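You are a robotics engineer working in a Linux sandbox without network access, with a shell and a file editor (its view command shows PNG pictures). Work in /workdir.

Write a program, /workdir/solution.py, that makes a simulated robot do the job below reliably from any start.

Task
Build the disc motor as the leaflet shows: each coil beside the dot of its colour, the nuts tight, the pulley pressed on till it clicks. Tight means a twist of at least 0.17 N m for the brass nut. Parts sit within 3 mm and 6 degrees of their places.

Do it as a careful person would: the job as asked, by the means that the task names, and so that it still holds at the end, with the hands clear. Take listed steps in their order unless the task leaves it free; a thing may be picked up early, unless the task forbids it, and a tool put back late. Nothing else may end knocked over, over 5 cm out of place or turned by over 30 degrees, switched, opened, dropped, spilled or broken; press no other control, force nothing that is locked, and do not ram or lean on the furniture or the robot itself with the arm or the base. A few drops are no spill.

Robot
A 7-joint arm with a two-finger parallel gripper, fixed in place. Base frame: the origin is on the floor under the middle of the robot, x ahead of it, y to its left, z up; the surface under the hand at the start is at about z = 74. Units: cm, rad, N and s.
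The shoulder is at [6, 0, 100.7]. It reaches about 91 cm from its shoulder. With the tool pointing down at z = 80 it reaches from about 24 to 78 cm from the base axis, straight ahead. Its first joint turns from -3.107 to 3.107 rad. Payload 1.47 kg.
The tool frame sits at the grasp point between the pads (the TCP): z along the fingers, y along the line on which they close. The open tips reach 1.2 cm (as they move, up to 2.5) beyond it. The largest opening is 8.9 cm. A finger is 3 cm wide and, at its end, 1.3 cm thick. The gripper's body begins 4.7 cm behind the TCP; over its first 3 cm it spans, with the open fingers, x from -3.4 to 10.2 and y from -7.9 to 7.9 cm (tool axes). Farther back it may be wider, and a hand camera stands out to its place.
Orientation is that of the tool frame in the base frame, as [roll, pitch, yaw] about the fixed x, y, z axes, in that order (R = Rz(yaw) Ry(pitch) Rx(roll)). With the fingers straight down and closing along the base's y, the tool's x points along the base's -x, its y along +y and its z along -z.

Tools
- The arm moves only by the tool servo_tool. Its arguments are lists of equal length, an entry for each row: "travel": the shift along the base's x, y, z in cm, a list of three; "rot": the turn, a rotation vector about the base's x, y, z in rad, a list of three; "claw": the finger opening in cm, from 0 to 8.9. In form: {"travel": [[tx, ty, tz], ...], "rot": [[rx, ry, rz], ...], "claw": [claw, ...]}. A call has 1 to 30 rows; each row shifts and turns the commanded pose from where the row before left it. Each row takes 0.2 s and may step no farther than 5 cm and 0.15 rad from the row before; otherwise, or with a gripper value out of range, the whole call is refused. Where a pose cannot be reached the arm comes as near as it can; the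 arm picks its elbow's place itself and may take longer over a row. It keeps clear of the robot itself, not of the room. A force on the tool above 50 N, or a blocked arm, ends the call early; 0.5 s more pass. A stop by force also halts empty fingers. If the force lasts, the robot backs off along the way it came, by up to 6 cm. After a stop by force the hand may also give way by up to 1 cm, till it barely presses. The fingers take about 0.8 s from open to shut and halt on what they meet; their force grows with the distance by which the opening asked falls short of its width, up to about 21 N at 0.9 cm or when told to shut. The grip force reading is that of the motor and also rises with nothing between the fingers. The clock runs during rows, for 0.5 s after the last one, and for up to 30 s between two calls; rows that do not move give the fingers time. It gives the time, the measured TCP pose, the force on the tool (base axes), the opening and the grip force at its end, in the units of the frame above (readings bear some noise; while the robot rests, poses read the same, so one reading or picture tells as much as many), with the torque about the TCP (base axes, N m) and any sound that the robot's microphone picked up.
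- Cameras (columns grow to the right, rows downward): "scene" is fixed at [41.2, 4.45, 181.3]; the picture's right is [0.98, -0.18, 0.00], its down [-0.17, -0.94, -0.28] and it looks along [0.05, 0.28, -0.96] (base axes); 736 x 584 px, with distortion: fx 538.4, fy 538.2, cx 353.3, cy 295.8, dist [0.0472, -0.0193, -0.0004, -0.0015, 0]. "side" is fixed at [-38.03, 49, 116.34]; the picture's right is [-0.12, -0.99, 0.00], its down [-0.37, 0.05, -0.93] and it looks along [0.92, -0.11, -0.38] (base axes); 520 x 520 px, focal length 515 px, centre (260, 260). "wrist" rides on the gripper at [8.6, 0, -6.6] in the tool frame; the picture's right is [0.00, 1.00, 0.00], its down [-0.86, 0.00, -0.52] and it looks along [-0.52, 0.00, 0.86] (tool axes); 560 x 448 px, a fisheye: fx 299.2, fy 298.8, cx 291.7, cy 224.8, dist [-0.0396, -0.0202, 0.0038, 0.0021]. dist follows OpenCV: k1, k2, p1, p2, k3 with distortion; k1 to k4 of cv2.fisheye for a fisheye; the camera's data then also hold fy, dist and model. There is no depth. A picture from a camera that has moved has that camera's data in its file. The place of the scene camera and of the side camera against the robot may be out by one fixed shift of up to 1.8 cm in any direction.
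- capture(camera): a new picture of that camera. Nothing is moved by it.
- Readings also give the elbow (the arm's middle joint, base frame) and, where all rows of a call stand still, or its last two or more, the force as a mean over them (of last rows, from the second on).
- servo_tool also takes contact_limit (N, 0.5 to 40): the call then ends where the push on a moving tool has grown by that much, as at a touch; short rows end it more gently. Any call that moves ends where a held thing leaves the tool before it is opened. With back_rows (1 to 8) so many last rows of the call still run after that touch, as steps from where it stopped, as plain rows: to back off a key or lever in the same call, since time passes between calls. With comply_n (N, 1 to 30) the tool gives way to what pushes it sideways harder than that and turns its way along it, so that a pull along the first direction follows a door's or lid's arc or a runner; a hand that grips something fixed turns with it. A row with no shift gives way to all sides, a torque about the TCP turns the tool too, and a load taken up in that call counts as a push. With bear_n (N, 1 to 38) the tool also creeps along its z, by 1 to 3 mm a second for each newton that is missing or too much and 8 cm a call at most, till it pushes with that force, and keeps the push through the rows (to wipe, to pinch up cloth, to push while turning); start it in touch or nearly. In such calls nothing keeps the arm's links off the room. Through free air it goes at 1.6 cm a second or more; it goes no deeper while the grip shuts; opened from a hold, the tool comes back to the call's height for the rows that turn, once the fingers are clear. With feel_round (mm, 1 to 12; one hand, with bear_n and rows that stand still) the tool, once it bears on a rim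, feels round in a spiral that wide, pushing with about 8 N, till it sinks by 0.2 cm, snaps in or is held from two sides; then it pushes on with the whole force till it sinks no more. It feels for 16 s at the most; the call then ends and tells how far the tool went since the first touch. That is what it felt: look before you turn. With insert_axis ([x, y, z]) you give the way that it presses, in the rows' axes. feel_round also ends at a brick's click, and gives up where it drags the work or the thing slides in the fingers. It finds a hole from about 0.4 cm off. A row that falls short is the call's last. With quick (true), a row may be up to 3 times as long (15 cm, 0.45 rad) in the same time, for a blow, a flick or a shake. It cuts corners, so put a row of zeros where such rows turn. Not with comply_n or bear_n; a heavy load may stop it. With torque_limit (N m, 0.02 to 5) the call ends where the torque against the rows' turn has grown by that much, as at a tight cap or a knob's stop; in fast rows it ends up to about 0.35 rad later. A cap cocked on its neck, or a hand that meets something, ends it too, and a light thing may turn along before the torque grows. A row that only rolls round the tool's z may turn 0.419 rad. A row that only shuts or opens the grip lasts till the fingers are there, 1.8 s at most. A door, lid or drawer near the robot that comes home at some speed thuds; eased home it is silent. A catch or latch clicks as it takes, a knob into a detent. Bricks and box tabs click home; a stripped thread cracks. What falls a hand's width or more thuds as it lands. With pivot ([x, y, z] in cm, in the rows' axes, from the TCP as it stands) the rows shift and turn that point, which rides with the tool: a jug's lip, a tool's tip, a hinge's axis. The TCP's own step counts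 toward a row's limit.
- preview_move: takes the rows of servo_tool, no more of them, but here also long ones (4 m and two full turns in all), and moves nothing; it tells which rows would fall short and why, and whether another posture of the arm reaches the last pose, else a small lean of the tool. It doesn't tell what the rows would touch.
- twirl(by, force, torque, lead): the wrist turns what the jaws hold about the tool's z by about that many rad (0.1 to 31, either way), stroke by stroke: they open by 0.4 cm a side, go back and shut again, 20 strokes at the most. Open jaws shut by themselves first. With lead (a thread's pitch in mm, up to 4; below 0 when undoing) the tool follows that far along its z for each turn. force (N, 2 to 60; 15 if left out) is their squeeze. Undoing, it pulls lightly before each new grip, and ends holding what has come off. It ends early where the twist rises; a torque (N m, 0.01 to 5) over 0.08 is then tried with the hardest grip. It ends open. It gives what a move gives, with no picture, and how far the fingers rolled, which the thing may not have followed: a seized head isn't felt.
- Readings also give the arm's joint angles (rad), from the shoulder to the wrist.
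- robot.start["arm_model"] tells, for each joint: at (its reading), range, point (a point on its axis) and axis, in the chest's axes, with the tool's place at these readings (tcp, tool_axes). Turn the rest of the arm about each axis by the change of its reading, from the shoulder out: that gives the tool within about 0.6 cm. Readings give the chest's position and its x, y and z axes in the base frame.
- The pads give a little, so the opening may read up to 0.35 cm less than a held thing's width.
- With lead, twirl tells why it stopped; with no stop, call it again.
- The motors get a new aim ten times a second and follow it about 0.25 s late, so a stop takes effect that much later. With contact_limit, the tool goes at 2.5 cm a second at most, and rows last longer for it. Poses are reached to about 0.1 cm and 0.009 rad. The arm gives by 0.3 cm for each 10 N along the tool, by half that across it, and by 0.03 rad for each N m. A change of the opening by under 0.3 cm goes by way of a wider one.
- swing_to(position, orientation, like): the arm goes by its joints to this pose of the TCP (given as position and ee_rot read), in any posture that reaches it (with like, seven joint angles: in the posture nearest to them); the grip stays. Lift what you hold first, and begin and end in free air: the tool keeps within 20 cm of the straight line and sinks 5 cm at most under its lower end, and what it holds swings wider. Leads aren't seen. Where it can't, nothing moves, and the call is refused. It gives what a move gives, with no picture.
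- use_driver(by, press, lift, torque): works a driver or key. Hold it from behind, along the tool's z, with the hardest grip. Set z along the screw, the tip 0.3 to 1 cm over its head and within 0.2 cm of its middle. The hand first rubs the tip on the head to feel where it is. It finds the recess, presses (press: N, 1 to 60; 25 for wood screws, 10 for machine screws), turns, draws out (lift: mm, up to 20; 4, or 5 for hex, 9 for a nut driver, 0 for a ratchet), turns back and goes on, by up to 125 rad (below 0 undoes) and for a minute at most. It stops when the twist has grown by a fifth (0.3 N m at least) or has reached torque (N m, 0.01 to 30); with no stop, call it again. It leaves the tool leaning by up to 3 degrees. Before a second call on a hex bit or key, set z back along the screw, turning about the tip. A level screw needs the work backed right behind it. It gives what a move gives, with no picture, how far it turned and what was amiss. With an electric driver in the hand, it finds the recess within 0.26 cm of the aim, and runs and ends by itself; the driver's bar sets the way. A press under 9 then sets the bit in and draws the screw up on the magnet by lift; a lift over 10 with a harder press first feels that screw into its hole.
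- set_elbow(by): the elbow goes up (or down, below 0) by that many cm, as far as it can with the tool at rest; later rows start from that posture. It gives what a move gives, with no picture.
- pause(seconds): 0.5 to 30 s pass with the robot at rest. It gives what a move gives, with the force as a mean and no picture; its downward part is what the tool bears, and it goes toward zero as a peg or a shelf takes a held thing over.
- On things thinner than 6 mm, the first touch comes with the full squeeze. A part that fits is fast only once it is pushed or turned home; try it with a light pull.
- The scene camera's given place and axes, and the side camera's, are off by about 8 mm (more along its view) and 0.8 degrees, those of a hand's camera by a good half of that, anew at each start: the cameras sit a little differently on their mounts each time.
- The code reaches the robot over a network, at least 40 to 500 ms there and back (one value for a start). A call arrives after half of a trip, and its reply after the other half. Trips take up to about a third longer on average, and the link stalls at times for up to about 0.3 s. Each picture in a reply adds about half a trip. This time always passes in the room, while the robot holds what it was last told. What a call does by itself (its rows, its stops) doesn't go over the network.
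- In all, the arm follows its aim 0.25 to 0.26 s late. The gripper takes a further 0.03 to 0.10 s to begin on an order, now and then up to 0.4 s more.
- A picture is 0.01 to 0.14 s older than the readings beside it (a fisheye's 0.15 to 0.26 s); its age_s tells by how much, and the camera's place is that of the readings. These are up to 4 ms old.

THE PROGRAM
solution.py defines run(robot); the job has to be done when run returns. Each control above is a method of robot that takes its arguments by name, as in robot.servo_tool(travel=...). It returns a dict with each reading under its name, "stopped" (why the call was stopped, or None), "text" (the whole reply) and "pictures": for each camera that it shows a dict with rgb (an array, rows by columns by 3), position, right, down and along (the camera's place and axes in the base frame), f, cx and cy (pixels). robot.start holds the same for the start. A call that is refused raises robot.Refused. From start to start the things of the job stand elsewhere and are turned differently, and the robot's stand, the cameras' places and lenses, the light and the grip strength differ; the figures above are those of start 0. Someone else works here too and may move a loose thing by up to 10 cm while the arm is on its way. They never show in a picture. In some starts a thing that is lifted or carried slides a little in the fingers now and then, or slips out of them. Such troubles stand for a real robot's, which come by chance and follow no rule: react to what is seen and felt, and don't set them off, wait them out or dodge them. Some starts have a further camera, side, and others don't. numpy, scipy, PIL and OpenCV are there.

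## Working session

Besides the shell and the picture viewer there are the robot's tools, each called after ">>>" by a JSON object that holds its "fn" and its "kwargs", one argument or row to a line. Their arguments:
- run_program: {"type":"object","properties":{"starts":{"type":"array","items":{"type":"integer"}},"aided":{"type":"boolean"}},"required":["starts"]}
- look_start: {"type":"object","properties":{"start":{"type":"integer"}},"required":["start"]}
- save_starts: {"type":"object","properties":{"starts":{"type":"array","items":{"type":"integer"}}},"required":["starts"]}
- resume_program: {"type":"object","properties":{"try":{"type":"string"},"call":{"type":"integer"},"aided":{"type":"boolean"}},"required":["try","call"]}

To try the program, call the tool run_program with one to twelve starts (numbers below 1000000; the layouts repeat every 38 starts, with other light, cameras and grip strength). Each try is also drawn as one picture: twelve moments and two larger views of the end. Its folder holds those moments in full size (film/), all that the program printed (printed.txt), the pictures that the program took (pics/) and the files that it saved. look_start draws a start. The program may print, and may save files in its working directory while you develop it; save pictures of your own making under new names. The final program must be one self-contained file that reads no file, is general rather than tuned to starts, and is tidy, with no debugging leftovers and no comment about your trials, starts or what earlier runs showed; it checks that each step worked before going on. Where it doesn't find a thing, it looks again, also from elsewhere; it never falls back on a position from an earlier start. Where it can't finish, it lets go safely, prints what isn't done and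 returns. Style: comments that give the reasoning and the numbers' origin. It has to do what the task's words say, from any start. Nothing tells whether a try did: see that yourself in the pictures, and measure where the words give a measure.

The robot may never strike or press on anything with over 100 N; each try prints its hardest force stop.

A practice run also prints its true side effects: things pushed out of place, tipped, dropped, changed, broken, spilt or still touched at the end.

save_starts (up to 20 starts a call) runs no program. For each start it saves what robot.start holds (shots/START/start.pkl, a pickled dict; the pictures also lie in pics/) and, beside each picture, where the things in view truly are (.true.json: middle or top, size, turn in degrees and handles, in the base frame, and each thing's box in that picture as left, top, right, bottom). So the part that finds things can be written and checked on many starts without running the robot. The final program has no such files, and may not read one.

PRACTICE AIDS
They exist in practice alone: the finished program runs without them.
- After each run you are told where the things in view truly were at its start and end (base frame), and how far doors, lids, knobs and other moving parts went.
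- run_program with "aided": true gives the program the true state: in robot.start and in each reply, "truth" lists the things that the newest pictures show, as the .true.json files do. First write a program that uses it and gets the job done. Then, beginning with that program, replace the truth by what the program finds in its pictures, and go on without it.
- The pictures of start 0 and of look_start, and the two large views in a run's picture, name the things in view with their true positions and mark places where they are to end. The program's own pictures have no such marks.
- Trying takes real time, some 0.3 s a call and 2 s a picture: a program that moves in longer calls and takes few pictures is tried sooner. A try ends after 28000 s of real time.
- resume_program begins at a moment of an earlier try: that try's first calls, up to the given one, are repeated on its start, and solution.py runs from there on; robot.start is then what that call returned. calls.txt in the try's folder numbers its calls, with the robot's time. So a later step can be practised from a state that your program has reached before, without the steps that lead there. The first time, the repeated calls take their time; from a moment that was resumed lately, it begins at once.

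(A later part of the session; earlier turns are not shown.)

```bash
        """Open a little, and rise until the tips are above the part."""
        arm, thing = self.arm, self.held
        thing.pose, self.held = arm.hand @ self.grasp, None
        arm.grip(self.width + spare)
        rise = thing.skin[:, 2].max() + 2.0 - lowest(arm.aim, finger_boxes(arm.gap))
        arm.move(raised(arm.aim, rise), step=1.0)

    def plan_drop(self, position, yaws):
        """Of these yaws, the one that leaves the most room when the fingers open, and that room."""
        arm, points, boxes = self.arm, self.obstacles(), finger_boxes(self.width + 0.7) + BODY
        plans = []
        for yaw in yaws:
            aim = self.aim_for(position, yaw)
            if reachable(aim) and reachable(raised(aim, 8)):
                room = clearance(aim, boxes, points)
                turn = abs(yaw - bearing_of(position) - arm.aim[3] + bearing_of(arm.aim))
                plans.append((min(room, 1.0) - 0.03 * turn, yaw, room))
        log('plan_drop', np.array(max(plans, default=[0])))  #DBG
        return max(plans)[1:] if plans else (yaws[len(yaws) // 2], -1)

    def free_spot(self, keep_off):
        """A place nearby, in easy reach, with room to put the held part down and grip it anew."""
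        thing, (lean, tilt) = self.held, way_to_rest(self.grasp[:3, 2])
        points = np.vstack([self.obstacles(), *keep_off])
        spots = np.array([polar_aim(self.facing + bearing, distance, self.table, 0, 0)[:3]
                          for bearing, distance in lattice(np.arange(-1.3, 1.1, 0.03), range(40, 65, 2))])
        spots = spots[[cv2.pointPolygonTest(self.bench, spot[:2].tolist(), True) > 0 for spot in spots]]
        room = cKDTree(points[:, :2]).query(spots[:, :2])[0] - thing.shape.radius
        merit = np.minimum(room, 6) - 0.1 * np.linalg.norm(spots - self.arm.aim[:3], axis=1)
        spots = spots[np.argsort(-merit)]
        for spot in spots:
            aims = [np.array([*spot + 3 * UP, bearing_of(spot), t]) for t in (tilt, *STEEPEST * bool(lean))]
            if all(reachable(aim) and reachable(raised(aim, 8))
                   and clearance(aim, finger_boxes(6) + BODY, points) > 1.2 for aim in aims):
                return spot
        return spots[0]

    def set_down(self, keep_off=()):
        """Put the held part on the bench. If it has to lie, it is pointed at the shoulder, which
        suits the steep grasp that rights it."""
        arm, thing = self.arm, self.held
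        spot = self.free_spot(keep_off)
        lean = way_to_rest(self.grasp[:3, 2])[0]
        log('SET DOWN', thing.kind, spot, way_to_rest(self.grasp[:3, 2]))  #DBG
        rolls = np.array([-TAU / 4, TAU / 4] if abs(self.grasp[1, 2]) > 0.7 else [0]) if lean else ROLLS
        yaw, _ = self.plan_drop(spot, bearing_of(spot) + rolls)
        self.travel(self.aim_for(spot + 1.5 * UP, yaw))
        self.check_held(arm.look())
        arm.move(self.aim_for(spot + 0.7 * UP, yaw), self.aim_for(spot - 0.5 * UP, yaw), step=0.2, contact_limit=3)
        self.check_grip()
        self.release(1.0)
        if not lean:
            thing.pose = make_pose([*thing.position[:2], self.table], yaw_of(thing.pose) * UP)
            self.loose.append(thing)
            return thing
        arm.move(within_reach(raised(arm.aim, 4)))
        thing = self.examine(thing.kind, thing.colour, thing.middle)
        if thing is None:
            raise Trouble('the part did not stay where it was laid')
        return thing

    def hook_nearer(self, plate):
        """Draw in a plate whose boss is out of reach, with the shut tips in its nearest window."""
        arm, tip = self.arm, [-1.5, 0, finger_tip(0)]
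        yaw, tilt = bearing_of(plate.position), 0.85

        def at_window(rise):
            window = min(apply(plate.pose, [(*p, 0) for p in WINDOWS]), key=range_of)
            return aim_with(tip, window + rise * UP, yaw, tilt)

        arm.claw = 0
        self.travel(within_reach(at_window(2.5)))
        if settle(plate, [arm.look()], self.things(), 0.8) < CONVINCING['plate']:
            raise Trouble('the plate is not where it was')
        arm.move(at_window(1.0), at_window(-0.2), step=0.2, contact_limit=3)
        pull = range_of(plate.position) - 80
        arm.move(polar_aim(bearing_of(arm.aim), range_of(arm.aim) - pull, *arm.aim[2:]), step=0.5)
        arm.move(raised(arm.aim, 5))
        plate.pose = make_pose(-(pull - 0.8) * heading(yaw)) @ plate.pose
        view = arm.look()
        spin(plate, [view], self.things(), np.linspace(-0.5, 0.5, 11))
        if settle(plate, [view], self.things(), 2) < CONVINCING['plate']:
            raise Trouble('the plate did not follow the fingers')

    # ------------------------------------------------------------ the stator

    def farthest_stud(self, shift=0):
        return max(range_of(stud + shift) for stud in apply(self.stator.pose, [(*p, 0) for p in STUDS]))

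    def bring_stator_within_reach(self):
        """Nuts need the hand upright over each stud. If one is too far, slide the stator nearer."""
        for _ in range(3):
            if self.farthest_stud() < 69.5:  # the upright hand reaches 70 cm where sleeves enter
                return
            start = self.stator.position.copy()
            shifts = [next((d * way for d in np.arange(1, 20, 0.5) if self.farthest_stud(d * way) < 68), 20 * way)
                      for way in map(heading, bearing_of(start) + np.pi + np.linspace(-0.8, 0.8, 9))]

            def room(shift, thing):
                track = np.linspace(start, start + shift, 9)[1:, :2]
                return cKDTree(thing.skin[:, :2]).query(track)[0].min() - self.stator.shape.radius

            def bother(shift):
                crowding = [max(2 - room(shift, t), 0) * (1 if t in self.loose else 3) for t in self.things(self.stator)]
                return sum(crowding) + 0.3 * np.linalg.norm(shift)

            shift = min(shifts, key=bother)
            log('PULL', shift, [(t.kind, round(room(shift, t), 1)) for t in self.things(self.stator) if room(shift, t) < 4])  #DBG
            for thing in [thing for thing in self.loose if room(shift, thing) < 1.0]:
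                self.pick(thing, self.plan_grasp(thing))
                self.set_down([self.stator.skin + shift])
            self.pull_stator(shift)

    def pull_stator(self, shift):
        """Pulled by its leading pole, the stator follows without turning much."""
        def pole_aim():
            pole = max(apply(self.stator.pose, [(*p, 2.6) for p in POLES]), key=lambda p: p @ shift)
            across = np.arctan2(*(pole - self.stator.position)[1::-1]) + TAU / 4
            yaw = bearing_of(pole) + wrap(across - bearing_of(pole), np.pi)
            return aim_with([0, 0, finger_tip(1.4)], pole, yaw, 0)

        arm = self.arm
        arm.claw = 2.8
        self.travel(raised(pole_aim(), 4))
        self.check_stator(arm.look())
        if arm.move(raised(pole_aim(), 2.5), pole_aim(), step=0.45, contact_limit=5):
            raise Trouble('the fingers met something on the way down to the pole')
        arm.grip(0)
        start = arm.hand[:3, 3] * [1, 1, 0]
        arm.move(arm.aim + [*shift, 0, 0], step=0.6)
        end = arm.hand[:3, 3] * [1, 1, 0]
        arm.grip(2.8)
        arm.move(raised(arm.aim, 9))
        view = arm.look()
        # The pole has come along with the hand; the stator may have swung round it.
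        guesses = [Thing('stator', make_pose(end, turn * UP) @ make_pose(-start) @ self.stator.pose)
                   for turn in np.linspace(-0.8, 0.8, 55)]
        self.stator = max(guesses, key=lambda guess: slide(guess, [view], (), 0.6, 0.2))
        self.check_stator(view)

    # ------------------------------------------------------------ fitting parts

    def yaws_for(self, seat):
        bearing = bearing_of(self.seat_position(seat, 0))
        if seat.kind == 'nut':  # wound up, ready for the first stroke
            return np.array([bearing + STROKE / 2])
        if seat.kind == 'plate':  # one of the three ways in which its holes meet the studs
            twist = yaw_of(hand_pose(self.arm.aim) @ self.grasp) - self.arm.aim[3]
            rolls = wrap(yaw_of(self.stator.pose) - twist + np.arange(3) * TAU / 3 - bearing)
            return bearing + rolls[np.abs(rolls) < ROLL_LIMIT - 0.1]
        return bearing + ROLLS

    def take(self, thing, seat):
        """Get the part into the hand in a grasp that suits its seat, by way of the bench if need be."""
        for _ in range(6):
            plan = self.plan_grasp(thing)
            if plan is None and thing.kind == 'plate' and thing.upright:
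                self.hook_nearer(thing)
                plan = self.plan_grasp(thing)
            self.pick(thing, plan)
            if plan.plain:
                return
            # Tall parts leave room for a tilted hand at their seats, and stand poorly on the bench.
            if seat.kind in ('shaft', 'sleeve') and way_to_rest(self.grasp[:3, 2])[0] == 0:
                if self.plan_drop(self.seat_position(seat, seat.height), self.yaws_for(seat))[1] > 0.3:
                    return
            thing = self.set_down()
        raise Trouble(f'the {seat.name} could not be set upright')

    def above_seat(self, height):
        """How far the held part's foot stands above this height on the stator."""
        self.check_grip()
        return (self.arm.hand @ self.grasp)[2, 3] - self.table - height

    def insert(self, seat):
        """Lower the held part into its seat. If it lands on a rim, feel round for the hole."""
        arm, height = self.arm, THREAD if seat.kind == 'nut' else seat.height
        # The fingers land on the plate's boss 0.3 cm before the upper bearing is home.
        slack = 0.55 if seat.name == 'upper bearing' else 0.25
        # Parts slide home with less than 8 N; the pulley's catch takes about 10 N.
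        force, beyond = {'nut': (4, 0.45), 'pulley': (14, 0.9)}.get(seat.kind, (8, 0.45))
        yaw, _ = self.plan_drop(self.seat_position(seat, height), self.yaws_for(seat))

        def at(level):
            return self.aim_for(self.seat_position(seat, level), yaw)

        self.travel(at(seat.entry + 1.2))
        for _ in range(2):
            # Part and stator are measured in the same picture, so the camera's errors cancel.
            view = arm.look()
            self.check_held(view)
            self.check_stator(view)
            yaw = min(self.yaws_for(seat), key=lambda y: abs(y - yaw)) if seat.kind == 'plate' else yaw
            arm.move(at(seat.entry + 0.3), at(height - beyond), step=0.3, contact_limit=force)
            log('lowered', self.above_seat(height))  #DBG
            if self.above_seat(height) > slack and 'snap' not in arm.sounds:
                arm.rows([arm.aim] * 2, bear_n=10, feel_round=4, insert_axis=[0, 0, -1])
                arm.catch_up()
                log('felt', self.above_seat(height))  #DBG
            if self.above_seat(height) < slack or 'snap' in arm.sounds:
                return
            if arm.move(raised(arm.aim, -self.above_seat(seat.entry + 1.2)), step=0.45, contact_limit=8):
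                self.release(0.7)  # it is stuck, and more pull would lift the stator
                break
        raise Trouble(f'the {seat.name} did not go home')

    def screw_on(self):
        """Spin the nut down in long strokes of the wrist, then let twirl tighten it."""
        arm, start = self.arm, self.arm.aim.copy()
        for stroke in range(14):  # the 6 mm of thread take 7 strokes
            if stroke:
                arm.grip(self.width + 0.9)
                arm.rows(list(np.linspace(arm.aim, [*arm.aim[:3], *start[3:]], 14)[1:]))
                arm.grip(0)
                if abs(arm.gap - self.width) > 0.3:
                    break
            low = raised(arm.aim, -PITCH * STROKE / TAU)
            if arm.rows([low, *np.linspace(low, low - [0, 0, 0, STROKE, 0], 14)[1:]], torque_limit=0.1):
                # 0.24 N m leaves a margin over the 0.17 asked for.
                reply = arm.note(arm.robot.twirl(by=1.5, lead=10 * PITCH, torque=0.24))
                arm.catch_up()
                if 'torque asked' in (reply['stopped'] or ''):
                    return
        self.release(0.9)
        raise Trouble('the nut did not get tight')

    def press(self, seat, gap, force):
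        """Push the seated part home with the finger tips; tells how far it then stands proud."""
        arm, top = self.arm, seat.height + SHAPES[seat.kind].height

        def at(level):
            return aim_with([0, 0, finger_tip(gap)], self.seat_position(seat, level), arm.aim[3], 0)

        arm.claw = max(arm.claw, 2.5)
        self.travel(at(seat.entry + 2.5))
        arm.grip(gap)
        arm.move(at(top + 0.8), at(top - 0.3 - 0.03 * force), step=0.2, contact_limit=force)
        proud = arm.hand[2, 3] - finger_tip(gap) - self.table - top
        log('pressed', proud)  #DBG
        arm.move(at(seat.entry + 2.5), step=1.0)
        arm.grip(4.5)
        return proud

    def sits_in(self, thing, seat):
        """Whether a part that slipped or was let go is in this seat already, a nut on its thread."""
        offset = thing.position - self.seat_position(seat, seat.height)
        slack = {'nut': THREAD - seat.height, 'pulley': 0.5}.get(seat.kind, 0)
        return lean_of(thing.pose) < 0.1 and np.hypot(*offset[:2]) < 0.3 and offset[2] < slack + 0.2

    def verify(self, seat):
        """The part's edges must show where the leaflet has it."""
        view = self.arm.look()
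        self.check_stator(view)
        part = self.seated(seat)
        score = fit(part, [view], self.things(), np.diag([0.05, 0.05, 0.1, 0.01, 0.01, 0.01]))
        offset = part.position - self.seated(seat).position
        log('VERIFY', seat.name, scores(self.seated(seat), [view], self.things())[0], score, offset, np.degrees(part.pose[:2, 2]))  #DBG
        if score < 0.3 or np.linalg.norm(offset) > 0.45:
            raise Trouble(f'the {seat.name} does not show in its place')

    def fit_part(self, seat):
        log('SEAT', seat.name, seat.colour)  #DBG
        self.step = self.seats.index(seat)  #DBG
        choice = [thing for thing in self.loose if (thing.kind, thing.colour) == (seat.kind, seat.colour)]
        if not choice:
            raise Trouble(f'no {seat.kind} was found')
        # What lies on or by the motor goes first, as it may be in the way of the others.
        thing = min(choice, key=lambda thing: np.linalg.norm(thing.position - self.stator.position))
        if not self.sits_in(thing, seat):
            self.take(thing, seat)
            self.insert(seat)
        elif seat.kind == 'nut':
            thing.pose = make_pose(thing.position)
            self.pick(thing, self.plan_grasp(thing, [STROKE / 2]))
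        else:
            self.loose.remove(thing)
            self.travel(np.array([*self.seat_position(seat, 14), bearing_of(thing.position), 0]))
        if seat.kind == 'nut':
            self.screw_on()
        if self.held:
            self.release(1.3 if seat.kind == 'nut' else 0.7)
        # 1.7 cm leaves the shaft free between the fingers.
        if seat.name == 'upper bearing' and self.press(seat, 1.7, 5) > 0.25:
            raise Trouble('the upper bearing stands proud')
        if seat.kind == 'pulley' and 'snap' not in self.arm.sounds:
            self.press(seat, 0, 20)
            if 'snap' not in self.arm.sounds:
                raise Trouble('the pulley did not click')
        self.verify(seat)
        seat.done, self.arm.sounds = True, ''

    def let_go(self):
        """Put down what the hand still holds after trouble."""
        if self.held and self.arm.gap < self.width - 0.6:
            self.held = None
        if self.held:
            self.set_down()

    def build(self):
        """Work through the leaflet. After trouble, put down what is held and look everything over."""
        troubles, surveyed = 0, False
        for seat in self.seats:
            while not seat.done:
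                try:
                    if not surveyed:
                        self.let_go()
                        self.survey(troubles)
                        surveyed = True
                    if seat is self.seats[0]:
                        self.bring_stator_within_reach()
                    self.fit_part(seat)
                    troubles = 0
                except (Trouble, self.arm.robot.Refused) as trouble:
                    print(f'{seat.name}: {str(trouble)[:70]}')
                    log('TROUBLE', trouble, 'at', self.arm.reply['clock'])  #DBG
                    troubles, surveyed = troubles + 1, False
                    if troubles > 4:
                        return


DROPS = {}  #DBG
def run(robot):
    global LOG, DUMP; LOG = open('log.txt', 'w'); DUMP = open('looks.pkl', 'wb'); t0 = time.time()  #DBG
    job = Job(robot)
    job.step = -1; test_setup(job)  #DBG
    job.build()
    try:
        job.let_go()
    except (Trouble, robot.Refused) as trouble:
        print(f'Putting down: {trouble}')
    job.withdraw()
    job.arm.look(); log('real', time.time() - t0)  #DBG
    left = [seat.name for seat in job.seats if not seat.done]
    print('Not done: ' + ', '.join(left) if left else 'The motor is built.')
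EOF
cat > src/f_test.py <<'EOF'
def test_setup(job):  #DBG
    pass  #DBG
EOF
sed -i 's/^from collections import namedtuple/from collections import Counter, namedtuple\nfrom itertools import product/' src/a_head.py
sed -i 's/^OPEN = 8.9$/OPEN = 8.9\nBENCH_HEIGHT = 74.0                  # as given; the calibration measures it/' src/d_arm.py
sed -i "s/things=\[(t.kind, t.pose, t.colour) for t in job.things()\]/things=[(t.kind, t.pose, t.colour) for t in (job.things() if job.stator else [])]/" src/d_arm.py
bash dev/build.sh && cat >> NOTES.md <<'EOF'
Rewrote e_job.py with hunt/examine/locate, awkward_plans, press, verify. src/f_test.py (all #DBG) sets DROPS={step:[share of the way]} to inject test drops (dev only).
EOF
```

```text
(no output)
```

```bash
cd /workdir; wc -l src/*.py solution.py; ls runs dev v | head -120
```

```text
    57 src/a_head.py
     5 src/a_log.py
   144 src/b_shapes.py
   234 src/c_vision.py
   250 src/c_vision2.py
   190 src/d_arm.py
   755 src/e_job.py
     2 src/f_test.py
  1637 solution.py
  3274 total
dev:
ba.py
base.py
build.sh
cal9.pkl
data.py
dims.py
fitc.py
geo.py
lay.py
leaf.py
lg.sh
mont.py
prof.py
refine.py
t.py
t2.py
x0.npy

runs:
003_start0
004_start0
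005_start0
006_start0
007_start0
008_start0
009_start1
009_start14
009_start22
009_start25
009_start34
009_start4
010_start25
010_start34
011_start0
011_start18
011_start25
012_start0
013_start10
013_start11
013_start12
013_start2
013_start25
013_start3
013_start33
013_start5
013_start6
013_start7
013_start8
013_start9

v:
a.png
b.png
leaf004.png
leaf006.png
leaf008.png
leaf010.png
leaf013.png
leaf015.png
```

```bash
cd /workdir; cat src/a_head.py src/a_log.py src/b_shapes.py
```

```text
"""Assemble the disc motor with a 7-joint arm, a parallel gripper and the wrist camera.

Units are cm, rad, N and s. A pose is a 4 x 4 matrix in the base frame.
"""
from collections import Counter, namedtuple
from itertools import product

import cv2
import numpy as np
from scipy.ndimage import gaussian_filter
from scipy.optimize import least_squares
from scipy.spatial import cKDTree
from scipy.spatial.transform import Rotation

TAU = 2 * np.pi
UP = np.array([0.0, 0.0, 1.0])


# ---------------------------------------------------------------- geometry

def wrap(angle, period=TAU):
    return (angle + period / 2) % period - period / 2


def heading(angle):
    return np.array([np.cos(angle), np.sin(angle), 0.0])


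def make_pose(position=(0, 0, 0), turn=(0, 0, 0)):
    pose = np.eye(4)
    pose[:3, :3] = cv2.Rodrigues(np.array(turn, float))[0]
    pose[:3, 3] = position
    return pose


def apply(pose, points):
    return np.asarray(points, float) @ pose[:3, :3].T + pose[:3, 3]


def yaw_of(pose):
    return np.arctan2(pose[1, 0], pose[0, 0])


def lean_of(pose):
    return np.arccos(np.clip(pose[2, 2], -1, 1))


def nudged(pose, step):
    """The pose shifted by step[:3] and turned about its own origin by step[3:], in base axes."""
    result = make_pose(pose[:3, 3] + step[:3], step[3:])
    result[:3, :3] = result[:3, :3] @ pose[:3, :3]
    return result


def around(radius, degrees):
    return [tuple(radius * heading(a)[:2]) for a in np.radians(degrees)]

import pickle, time, os  #DBG
np.set_printoptions(precision=2, suppress=True, linewidth=250, legacy='1.25')  #DBG
LOG = None  #DBG
def log(*a):  #DBG
    print(*[round(x, 2) if isinstance(x, float) else x for x in a], file=LOG, flush=True)  #DBG

# ---------------------------------------------------------------- the kit

class Shape:
    """A part as upright cylinders and edges, with the origin under the middle of its foot.

    drums (x, y, radius, bottom, top) are real cylinders and give edges; fill only stands in for
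    other matter, which hides things and is in the way. rings (x, y, radius, z) and lines
    (from, to) are further edges.
    """

    def __init__(self, drums=(), rings=(), lines=(), fill=()):
        self.drums = np.array(drums, float).reshape(-1, 5)
        self.solids = np.array([*drums, *fill], float).reshape(-1, 5)
        self.radius = (np.hypot(*self.solids[:, :2].T) + self.solids[:, 2]).max()
        self.height = self.solids[:, 4].max()
        self.middle = self.height / 2 * UP
        self.extent = np.hypot(self.radius, self.height / 2)
        self.rings = list(rings)  #DBG
        self.skin = np.vstack([self._skin(*solid) for solid in self.solids])
        points, tangents = [], []
        for x, y, r, z in [*rings, *[(x, y, r, z) for x, y, r, *ends in drums for z in ends]]:
            a = np.linspace(0, TAU, int(np.clip(TAU * r / 0.2, 14, 90)), endpoint=False)
            points.append(np.c_[x + r * np.cos(a), y + r * np.sin(a), np.full(len(a), z)])
            tangents.append(np.c_[-np.sin(a), np.cos(a), 0 * a])
        for start, end in np.array(lines, float).reshape(-1, 2, 3):
            length = np.linalg.norm(end - start)
            points.append(np.linspace(start, end, int(np.clip(length / 0.3, 6, 40))))
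            tangents.append(np.tile((end - start) / length, (len(points[-1]), 1)))
        self.points, self.tangents = np.vstack(points), np.vstack(tangents)

    @staticmethod
    def _skin(x, y, r, bottom, top):
        """Points on a cylinder's side and ends, close enough together that no finger fits between."""
        circles = [(r, z) for z in np.linspace(top, bottom, int((top - bottom) / 1.5) + 2)]
        circles += [(inner, z) for inner in np.arange(0, r - 0.4, 0.8) for z in (bottom, top)]
        return [(x + dx, y + dy, z) for radius, z in circles
                for dx, dy in around(radius, np.linspace(0, 360, int(10 * radius) + 4)[1:])]

    def edges(self, eye):
        """Edge points and their tangents, with the outlines that the drums show to this eye."""
        points, tangents = [self.points], [self.tangents]
        for x, y, r, bottom, top in self.drums:
            distance = np.hypot(eye[0] - x, eye[1] - y)
            z = np.arange(bottom + 0.15, top - 0.1, 0.25)
            if distance > 1.5 * r:
                for side in (-1, 1):
                    a = np.arctan2(eye[1] - y, eye[0] - x) + side * np.arccos(r / distance)
                    points.append([x, y, 0] + r * heading(a) + np.outer(z, UP))
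                    tangents.append(np.tile(UP, (len(z), 1)))
        return np.vstack(points), np.vstack(tangents)

    def hides(self, points, eye):
        """Which points have a solid, shrunk by 0.4 mm, between them and the eye (own frame)."""
        ray = eye - points
        x, y, r, bottom, top = self.solids.T[:, :, None]
        dx, dy = points[:, 0] - x, points[:, 1] - y
        a = ray[:, 0] ** 2 + ray[:, 1] ** 2 + 1e-9
        b = (dx * ray[:, 0] + dy * ray[:, 1]) / a
        root = np.sqrt(np.maximum(b * b - (dx * dx + dy * dy - (r - 0.04) ** 2) / a, 0))
        rise = ray[:, 2] + 1e-9
        low, high = (bottom + 0.04 - points[:, 2]) / rise, (top - 0.04 - points[:, 2]) / rise
        enter = np.maximum(np.maximum(-b - root, np.minimum(low, high)), 0)
        leave = np.minimum(np.minimum(-b + root, np.maximum(low, high)), 1)
        return (enter < leave).any(0)


POLES = around(4.4, range(0, 360, 60))
DOTS = around(7.1, range(0, 360, 60))
STUDS = around(8.0, (90, 210, 330))
WINDOWS = around(4.6, (90, 210, 330))
DECK = 1.8
RACK_HOLES = (-7.2, -2.4, 2.4, 7.2)

SHAPES = {
    'stator': Shape(
        drums=[*[(*p, 0.68, DECK, 4.25) for p in POLES], *[(*p, 0.29, DECK, 9.0) for p in STUDS]],
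        rings=[(0, 0, 9.2, DECK), (0, 0, 1.45, 2.35), *[(*p, 0.57, DECK) for p in DOTS]],
        fill=[(0, 0, 9.2, 0, DECK), (0, 0, 1.85, DECK, 2.3),
              *[(x, -8.1, 1.2, DECK, 3.2) for x in (-1.2, 0, 1.2)]]),  # the terminal block
    'bearing': Shape([(0, 0, 1.39, 0, 1.2)], [(0, 0, r, z) for r in (1.15, 0.82, 0.62) for z in (0, 1.2)]),
    'coil': Shape([(0, 0, 1.59, 0.05, 2.43)], [(0, 0, 0.76, z) for z in (0.05, 2.43)]),
    'shaft': Shape([(0, 0, 0.58, 0.05, 1.1), (0, 0, 0.89, 1.1, 2.68), (0, 0, 0.58, 2.68, 8.1)],
                   [(0, 0, 0.47, 8.24)]),
    'rotor': Shape([(0, 0, 5.55, 0.05, 0.78), (0, 0, 1.38, 0.78, 2.15)], [(0, 0, 0.7, 2.15)]),
    'sleeve': Shape([(0, 0, 0.78, 0.05, 5.2)], [(0, 0, 0.41, z) for z in (0.05, 5.2)]),
    'plate': Shape(
        drums=[(0, 0, 1.99, 0.45, 1.28), *[(*p, 0.88, 0.45, 0.73) for p in STUDS]],
        rings=[(0, 0, 1.49, 1.22), *[(*p, 1.19, 0.42) for p in WINDOWS],
               *[(*p, 0.38, 0.73) for p in STUDS]],
        lines=[[5.2 * heading(a) + s * heading(a + TAU / 4) + 0.4 * UP for s in (-6.8, 6.8)]
               for a in np.radians((30, 150, 270))],
        fill=[(0, 0, 5.2, 0, 0.4), *[(*p, 2.8, 0, 0.4) for p in around(4.8, (90, 210, 330))],
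              *[(*p, 1.2, 0, 0.4) for p in STUDS]]),
    'nut': Shape([(0, 0, 0.78, 0.03, 0.86), (0, 0, 1.22, 0.86, 1.99)], [(0, 0, 0.34, z) for z in (0.03, 1.99)]),
    'pulley': Shape([(0, 0, 1.69, 0.06, 1.59)], [(0, 0, 0.65, 0.06)]),
    'rack': Shape(
        rings=[(x, 0, 0.88, 1.15) for x in RACK_HOLES],
        lines=[[(-10, y, 1.15), (10, y, 1.15)] for y in (-1.5, 1.5)]
        + [[(x, -1.4, 1.15), (x, 1.4, 1.15)] for x in (-10.05, 10.05)],
        fill=[(x, y, 0.75, 0, 1.15) for x in np.linspace(-9.4, 9.4, 24) for y in (-0.8, 0.8)]),
    # A 42 x 30 cm sheet on a stand: its foot runs along x, and it leans back by 31 degrees.
    'leaflet': Shape(
        lines=[[(-21, 0, 0.2), (21, 0, 0.2)], *[[(x, 0, 0.2), (x, 15.45, 25.9)] for x in (-21, 21)]],
        fill=[(x, y, 1.5, 1.66 * y - 2.5, 1.66 * y) for x in np.linspace(-19.5, 19.5, 15)
              for y in np.arange(1.5, 16, 2.0)]),
}

TWO_ENDED = ('bearing', 'coil', 'sleeve')  # the same either way up


class Thing:
    def __init__(self, kind, pose, colour=None):
        self.kind, self.pose, self.colour = kind, pose, colour
        self.shape = SHAPES[kind]
        self.score = 0.0

    @property
    def position(self):
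        return self.pose[:3, 3]

    @property
    def middle(self):
        return apply(self.pose, self.shape.middle)

    @property
    def skin(self):
        return apply(self.pose, self.shape.skin)

    @property
    def upright(self):
        return lean_of(self.pose) < 0.08

    def flipped(self):
        return Thing(self.kind, self.pose @ make_pose(2 * self.shape.middle, (np.pi, 0, 0)), self.colour)

    def local(self, points):
        return (points - self.position) @ self.pose[:3, :3]


def apart(one, other):
    """The level distance between the circles that enclose two things."""
    return np.hypot(*(one.position - other.position)[:2]) - one.shape.radius - other.shape.radius
```

```bash
cd /workdir; cat src/c_vision.py
```

```text
# ---------------------------------------------------------------- seeing

# The wrist camera's nominal place on the tool: right, down, along and position as columns.
MOUNT = np.array([[0, -0.8559, -0.517, 8.63],
                  [1, 0, 0, 0],
                  [0, -0.517, 0.8559, -6.58],
                  [0, 0, 0, 1]])


def finger_tip(gap):
    """How far the tips reach beyond the TCP: they swing on 5.5 cm links, 1.2 open, 2.5 shut."""
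    return np.sqrt(5.5 ** 2 - (gap / 2 - 0.9) ** 2) - 3.0


def finger_boxes(gap):
    """Tip, back and knuckle of both fingers as x, y and z spans in the tool frame."""
    tip = finger_tip(gap)
    steps = ((0.9, 1.6, 0), (1.4, 4.2, 1.4), (3.5, 9.0, 4.2))  # thickness; from, to behind the tip
    return [((-1.55, 1.55), sorted((s * gap / 2, s * (gap / 2 + thick))), (tip - back, tip - front))
            for s in (-1, 1) for thick, back, front in steps]


def sample(image, pixels):
    pixels = np.asarray(pixels, np.float32)
    flat = pixels.reshape(-1, pixels.shape[-2], 2)
    values = cv2.remap(image, flat, None, cv2.INTER_LINEAR, borderMode=cv2.BORDER_CONSTANT)
    return values.reshape(pixels.shape[:-1] + image.shape[2:])


def tints(rgb):
    """Redness, blueness and brightness: the logarithms of red / green, blue / green and green."""
    red, green, blue = np.moveaxis(np.log(rgb + 5), -1, 0)
    return np.stack([red - green, blue - green, green], -1)


class View:
    """One picture of the wrist camera, with the hand's pose at that moment."""

    def __init__(self, picture, position, gap, mount):
        self.lens = np.array([picture['f'], picture['fy'], picture['cx'], picture['cy']])
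        self.bend = picture['dist']
        # The picture's axes carry more digits than the tool's reading.
        axes = np.transpose([picture['right'], picture['down'], picture['along']])
        self.hand = make_pose(position)
        self.hand[:3, :3] = Rotation.from_matrix(axes @ MOUNT[:3, :3].T).as_matrix()
        self.gap = gap
        self.rgb = cv2.GaussianBlur(picture['rgb'].astype(np.float32), (0, 0), 0.6)
        self.ridges = self._ridges()
        self.haze = cv2.GaussianBlur(self.ridges, (0, 0), 1.6)  # for searching on a coarse grid
        self.set_mount(mount)

    def set_mount(self, mount):
        self.camera = self.hand @ mount
        self.eye = self.camera[:3, 3]
        self.free = self._free()

    def project(self, points, camera=None):
        camera = self.camera if camera is None else camera
        q = (points - camera[:3, 3]) @ camera[:3, :3]
        r = np.hypot(q[..., 0], q[..., 1]) + 1e-9
        angle = np.minimum(np.arctan2(r, q[..., 2]), 1.4)
        a, k = angle * angle, self.bend
        scale = angle * (1 + a * (k[0] + a * (k[1] + a * (k[2] + a * k[3])))) / r
        return q[..., :2] * scale[..., None] * self.lens[:2] + self.lens[2:]

    def set_mat(self, mat):
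        """Express the colours against the bench mat, which cancels colour cast and exposure."""
        self.tints = tints(self.rgb)
        plain = (np.abs(self.tints[..., :2] - mat).max(2) < 0.04) & (self.free > 0)
        self.tints -= np.float32([*mat, np.median(self.tints[plain if plain.any() else self.free > 0, 2])])

    def _free(self):
        """1 where the picture shows the room: not the lens's black rim, the fingers or the palm."""
        free = np.zeros(self.rgb.shape[:2], np.uint8)
        cv2.circle(free, tuple(self.lens[2:].astype(int)), 275, 1, -1)
        free[:3], free[385:], free[:, :3], free[:, -3:] = 0, 0, 0, 0
        for box in finger_boxes(self.gap):
            points = lattice(*np.linspace(*np.transpose(box), 5).T)
            outline = self.project(apply(self.hand, points))
            cv2.fillConvexPoly(free, cv2.convexHull(np.rint(outline).astype(np.int32)), 0)
        return cv2.erode(free, np.ones((5, 5), np.uint8)).astype(np.float32)

    def _ridges(self):
        """Edge direction at twice its angle, of length near 1 on the crest of a clear edge."""
        light = cv2.GaussianBlur(np.log(self.rgb + 30), (0, 0), 0.6)
        gx, gy = (cv2.Scharr(light, -1, *d) / 32 for d in ((1, 0), (0, 1)))
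        xx, yy, xy = (gx * gx).mean(2), (gy * gy).mean(2), (gx * gy).mean(2)
        crest = cv2.dilate(xx + yy, np.ones((3, 3), np.uint8))
        return np.dstack([xx - yy, 2 * xy]) / (crest + 0.015 ** 2)[..., None]

    def edges(self, thing, others=()):
        """The thing's edge points that nothing known hides (own frame), and their normals here."""
        eye = thing.local(self.eye)
        points, tangents = thing.shape.edges(eye)
        shown = ~thing.shape.hides(points, eye)
        world = apply(thing.pose, points)
        for other in others:
            if other is not thing and other.kind != 'leaflet' and apart(other, thing) < 10:
                shown &= ~other.shape.hides(other.local(world), other.local(self.eye))
        points, tangents = points[shown], tangents[shown]
        along = (self.project(apply(thing.pose, points + 0.01 * tangents))
                 - self.project(apply(thing.pose, points)))
        along /= np.linalg.norm(along, axis=1, keepdims=True) + 1e-12
        return points, along[:, ::-1] * [1, -1]

    def agreement(self, pixels, normals, coarse=False):
        """How well the picture's edges at these pixels run as expected, from -1 to 1."""
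        ridges = sample(self.haze if coarse else self.ridges, pixels)
        nx, ny = normals.T
        return ridges[..., 0] * (nx * nx - ny * ny) + ridges[..., 1] * 2 * nx * ny

    def snap_to_edges(self, pixels, normals, reach):
        """The nearest good edge along each normal, to a fraction of a pixel, and its weight."""
        steps = np.arange(-reach - 1, reach + 1.01, 0.25)
        line = pixels[:, None] + steps[:, None] * normals[:, None]
        profile = sample(self.rgb, line)
        slope = np.linalg.norm(profile[:, 6:] - profile[:, :-6], axis=2)
        steps, left, middle, right = steps[4:-4], slope[:, :-2], slope[:, 1:-1], slope[:, 2:]
        merit = np.sqrt(middle) * np.exp(-(steps / reach) ** 2) * (middle >= np.maximum(left, right))
        best = np.arange(len(pixels)), merit.argmax(1)
        shift = 0.125 * (left - right)[best] / np.minimum((left - 2 * middle + right)[best], -1e-6)
        found = pixels + normals * (steps[best[1]] + np.clip(shift, -0.25, 0.25))[:, None]
        weight = np.clip(2 * self.agreement(found, normals) - 0.4, 0, 1)
        return found, weight * (sample(self.free, found) > 0.99) * (merit[best] > 0)


def tally(thing, views, others, shifts, coarse):
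    """Summed edge agreement and number of edge points in view, for each shift of the thing."""
    shifts = np.asarray(shifts, float)
    total, count = np.zeros((2, len(shifts)))
    for view in views:
        points, normals = view.edges(thing, others)
        if len(points):
            pixels = view.project(apply(thing.pose, points) + shifts[:, None])
            free = sample(view.free, pixels)
            total += (view.agreement(pixels, normals, coarse) * free).sum(1)
            count += free.sum(1)
    return total, count


def scores(thing, views, others=(), shifts=((0, 0, 0),), coarse=False):
    """Mean edge agreement, 0 to 1. Ten blank points are added so that a few lucky ones don't count."""
    total, count = tally(thing, views, others, shifts, coarse)
    return total / (count + 10)


def evidence(thing, views, others, shifts=((0, 0, 0),), coarse=False):
    """Agreement beyond chance. Unlike the mean it grows with each further edge that is explained."""
    total, count = tally(thing, views, others, shifts, coarse)
    return total - (0.08 if coarse else 0.2) * count


def lattice(*axes):
    return np.stack(np.meshgrid(*axes), -1).reshape(-1, len(axes))


def slide(thing, views, others, span, step):
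    """Move the thing to its best place on a level grid."""
    axis = np.arange(-span, span + step / 2, step)
    shifts = lattice(axis, axis, [0])
    result = scores(thing, views, others, shifts, coarse=True)
    thing.pose = make_pose(shifts[result.argmax()]) @ thing.pose
    return result.max()


def spin(thing, views, others, turns):
    """Turn the thing about the vertical by the best of these angles."""
    poses = [nudged(thing.pose, [0, 0, 0, 0, 0, turn]) for turn in turns]
    result = [scores(Thing(thing.kind, pose), views, others, coarse=True)[0] for pose in poses]
    thing.pose = poses[int(np.argmax(result))]
    return max(result)


def match_edges(thing, view, others, reach):
    points, normals = view.edges(thing, others)
    if not len(points):
        return points, normals, normals, np.zeros(0)
    return (points, normals,
            *view.snap_to_edges(view.project(apply(thing.pose, points)), normals, reach))


def fit(thing, views, others, freedoms, reaches=(3, 2, 1.5)):
    """Refine the pose on the edges. Each row of freedoms is a step (see nudged) of likely size."""
    freedoms, start = np.asarray(freedoms, float), thing.pose
    amounts = np.zeros(len(freedoms))
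    for reach in reaches:
        matches = [(view, *match_edges(thing, view, others, reach)) for view in views]

        def misfit(amounts):
            pose = nudged(start, amounts @ freedoms)
            return np.concatenate([0.4 * amounts] + [
                weight * ((view.project(apply(pose, points)) - found) * normals).sum(1)
                for view, points, normals, found, weight in matches])

        amounts = least_squares(misfit, amounts, loss='cauchy', f_scale=0.3 * reach, max_nfev=12).x
        thing.pose = nudged(start, amounts @ freedoms)
    return scores(thing, views, others)[0]


LEVEL = np.diag([0.5, 0.5, 0, 0, 0, 0])[:2]
LEVEL_AND_YAW = np.diag([0.5, 0.5, 0, 0, 0, 0.1])[[0, 1, 5]]
ANY_WAY = np.diag([0.5, 0.5, 0.5, 0.2, 0.2, 0.2])


def calibrate(stator, views):
    """The camera's true mount, fitted together with the stator's pose on views from all round."""
    copies = [Thing('stator', stator.pose) for _ in views]
    for copy, view in zip(copies, views):
        slide(copy, [view], (), 2.0, 0.2)
        fit(copy, [view], (), np.diag([0.5, 0.5, 0.5, 0.02, 0.02, 0.05]), (6, 4, 3, 2))
    start, x = stator.pose, np.zeros(10)
    likely = np.array([0.5, 0.5, 0.5, 0.012, 0.012, 0.012, 2, 2, 1, 0.1])

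    def unpack(x):
        x = x * likely
        return MOUNT @ make_pose(x[:3], x[3:6]), nudged(start, [*x[6:9], 0, 0, x[9]])

    for reach in (1.5, 2, 1.5, 1.5):
        matches = [(view, *match_edges(copy, view, (), reach)) for copy, view in zip(copies, views)]

        def misfit(x):
            mount, pose = unpack(x)
            return np.concatenate([0.4 * x] + [
                weight * ((view.project(apply(pose, points), view.hand @ mount) - found) * normals).sum(1)
                for view, points, normals, found, weight in matches])

        x = least_squares(misfit, least_squares(misfit, x).x, loss='cauchy', f_scale=0.4).x
        mount, stator.pose = unpack(x)
        for copy, view in zip(copies, views):
            copy.pose = stator.pose
            view.set_mount(mount)
    return mount
```

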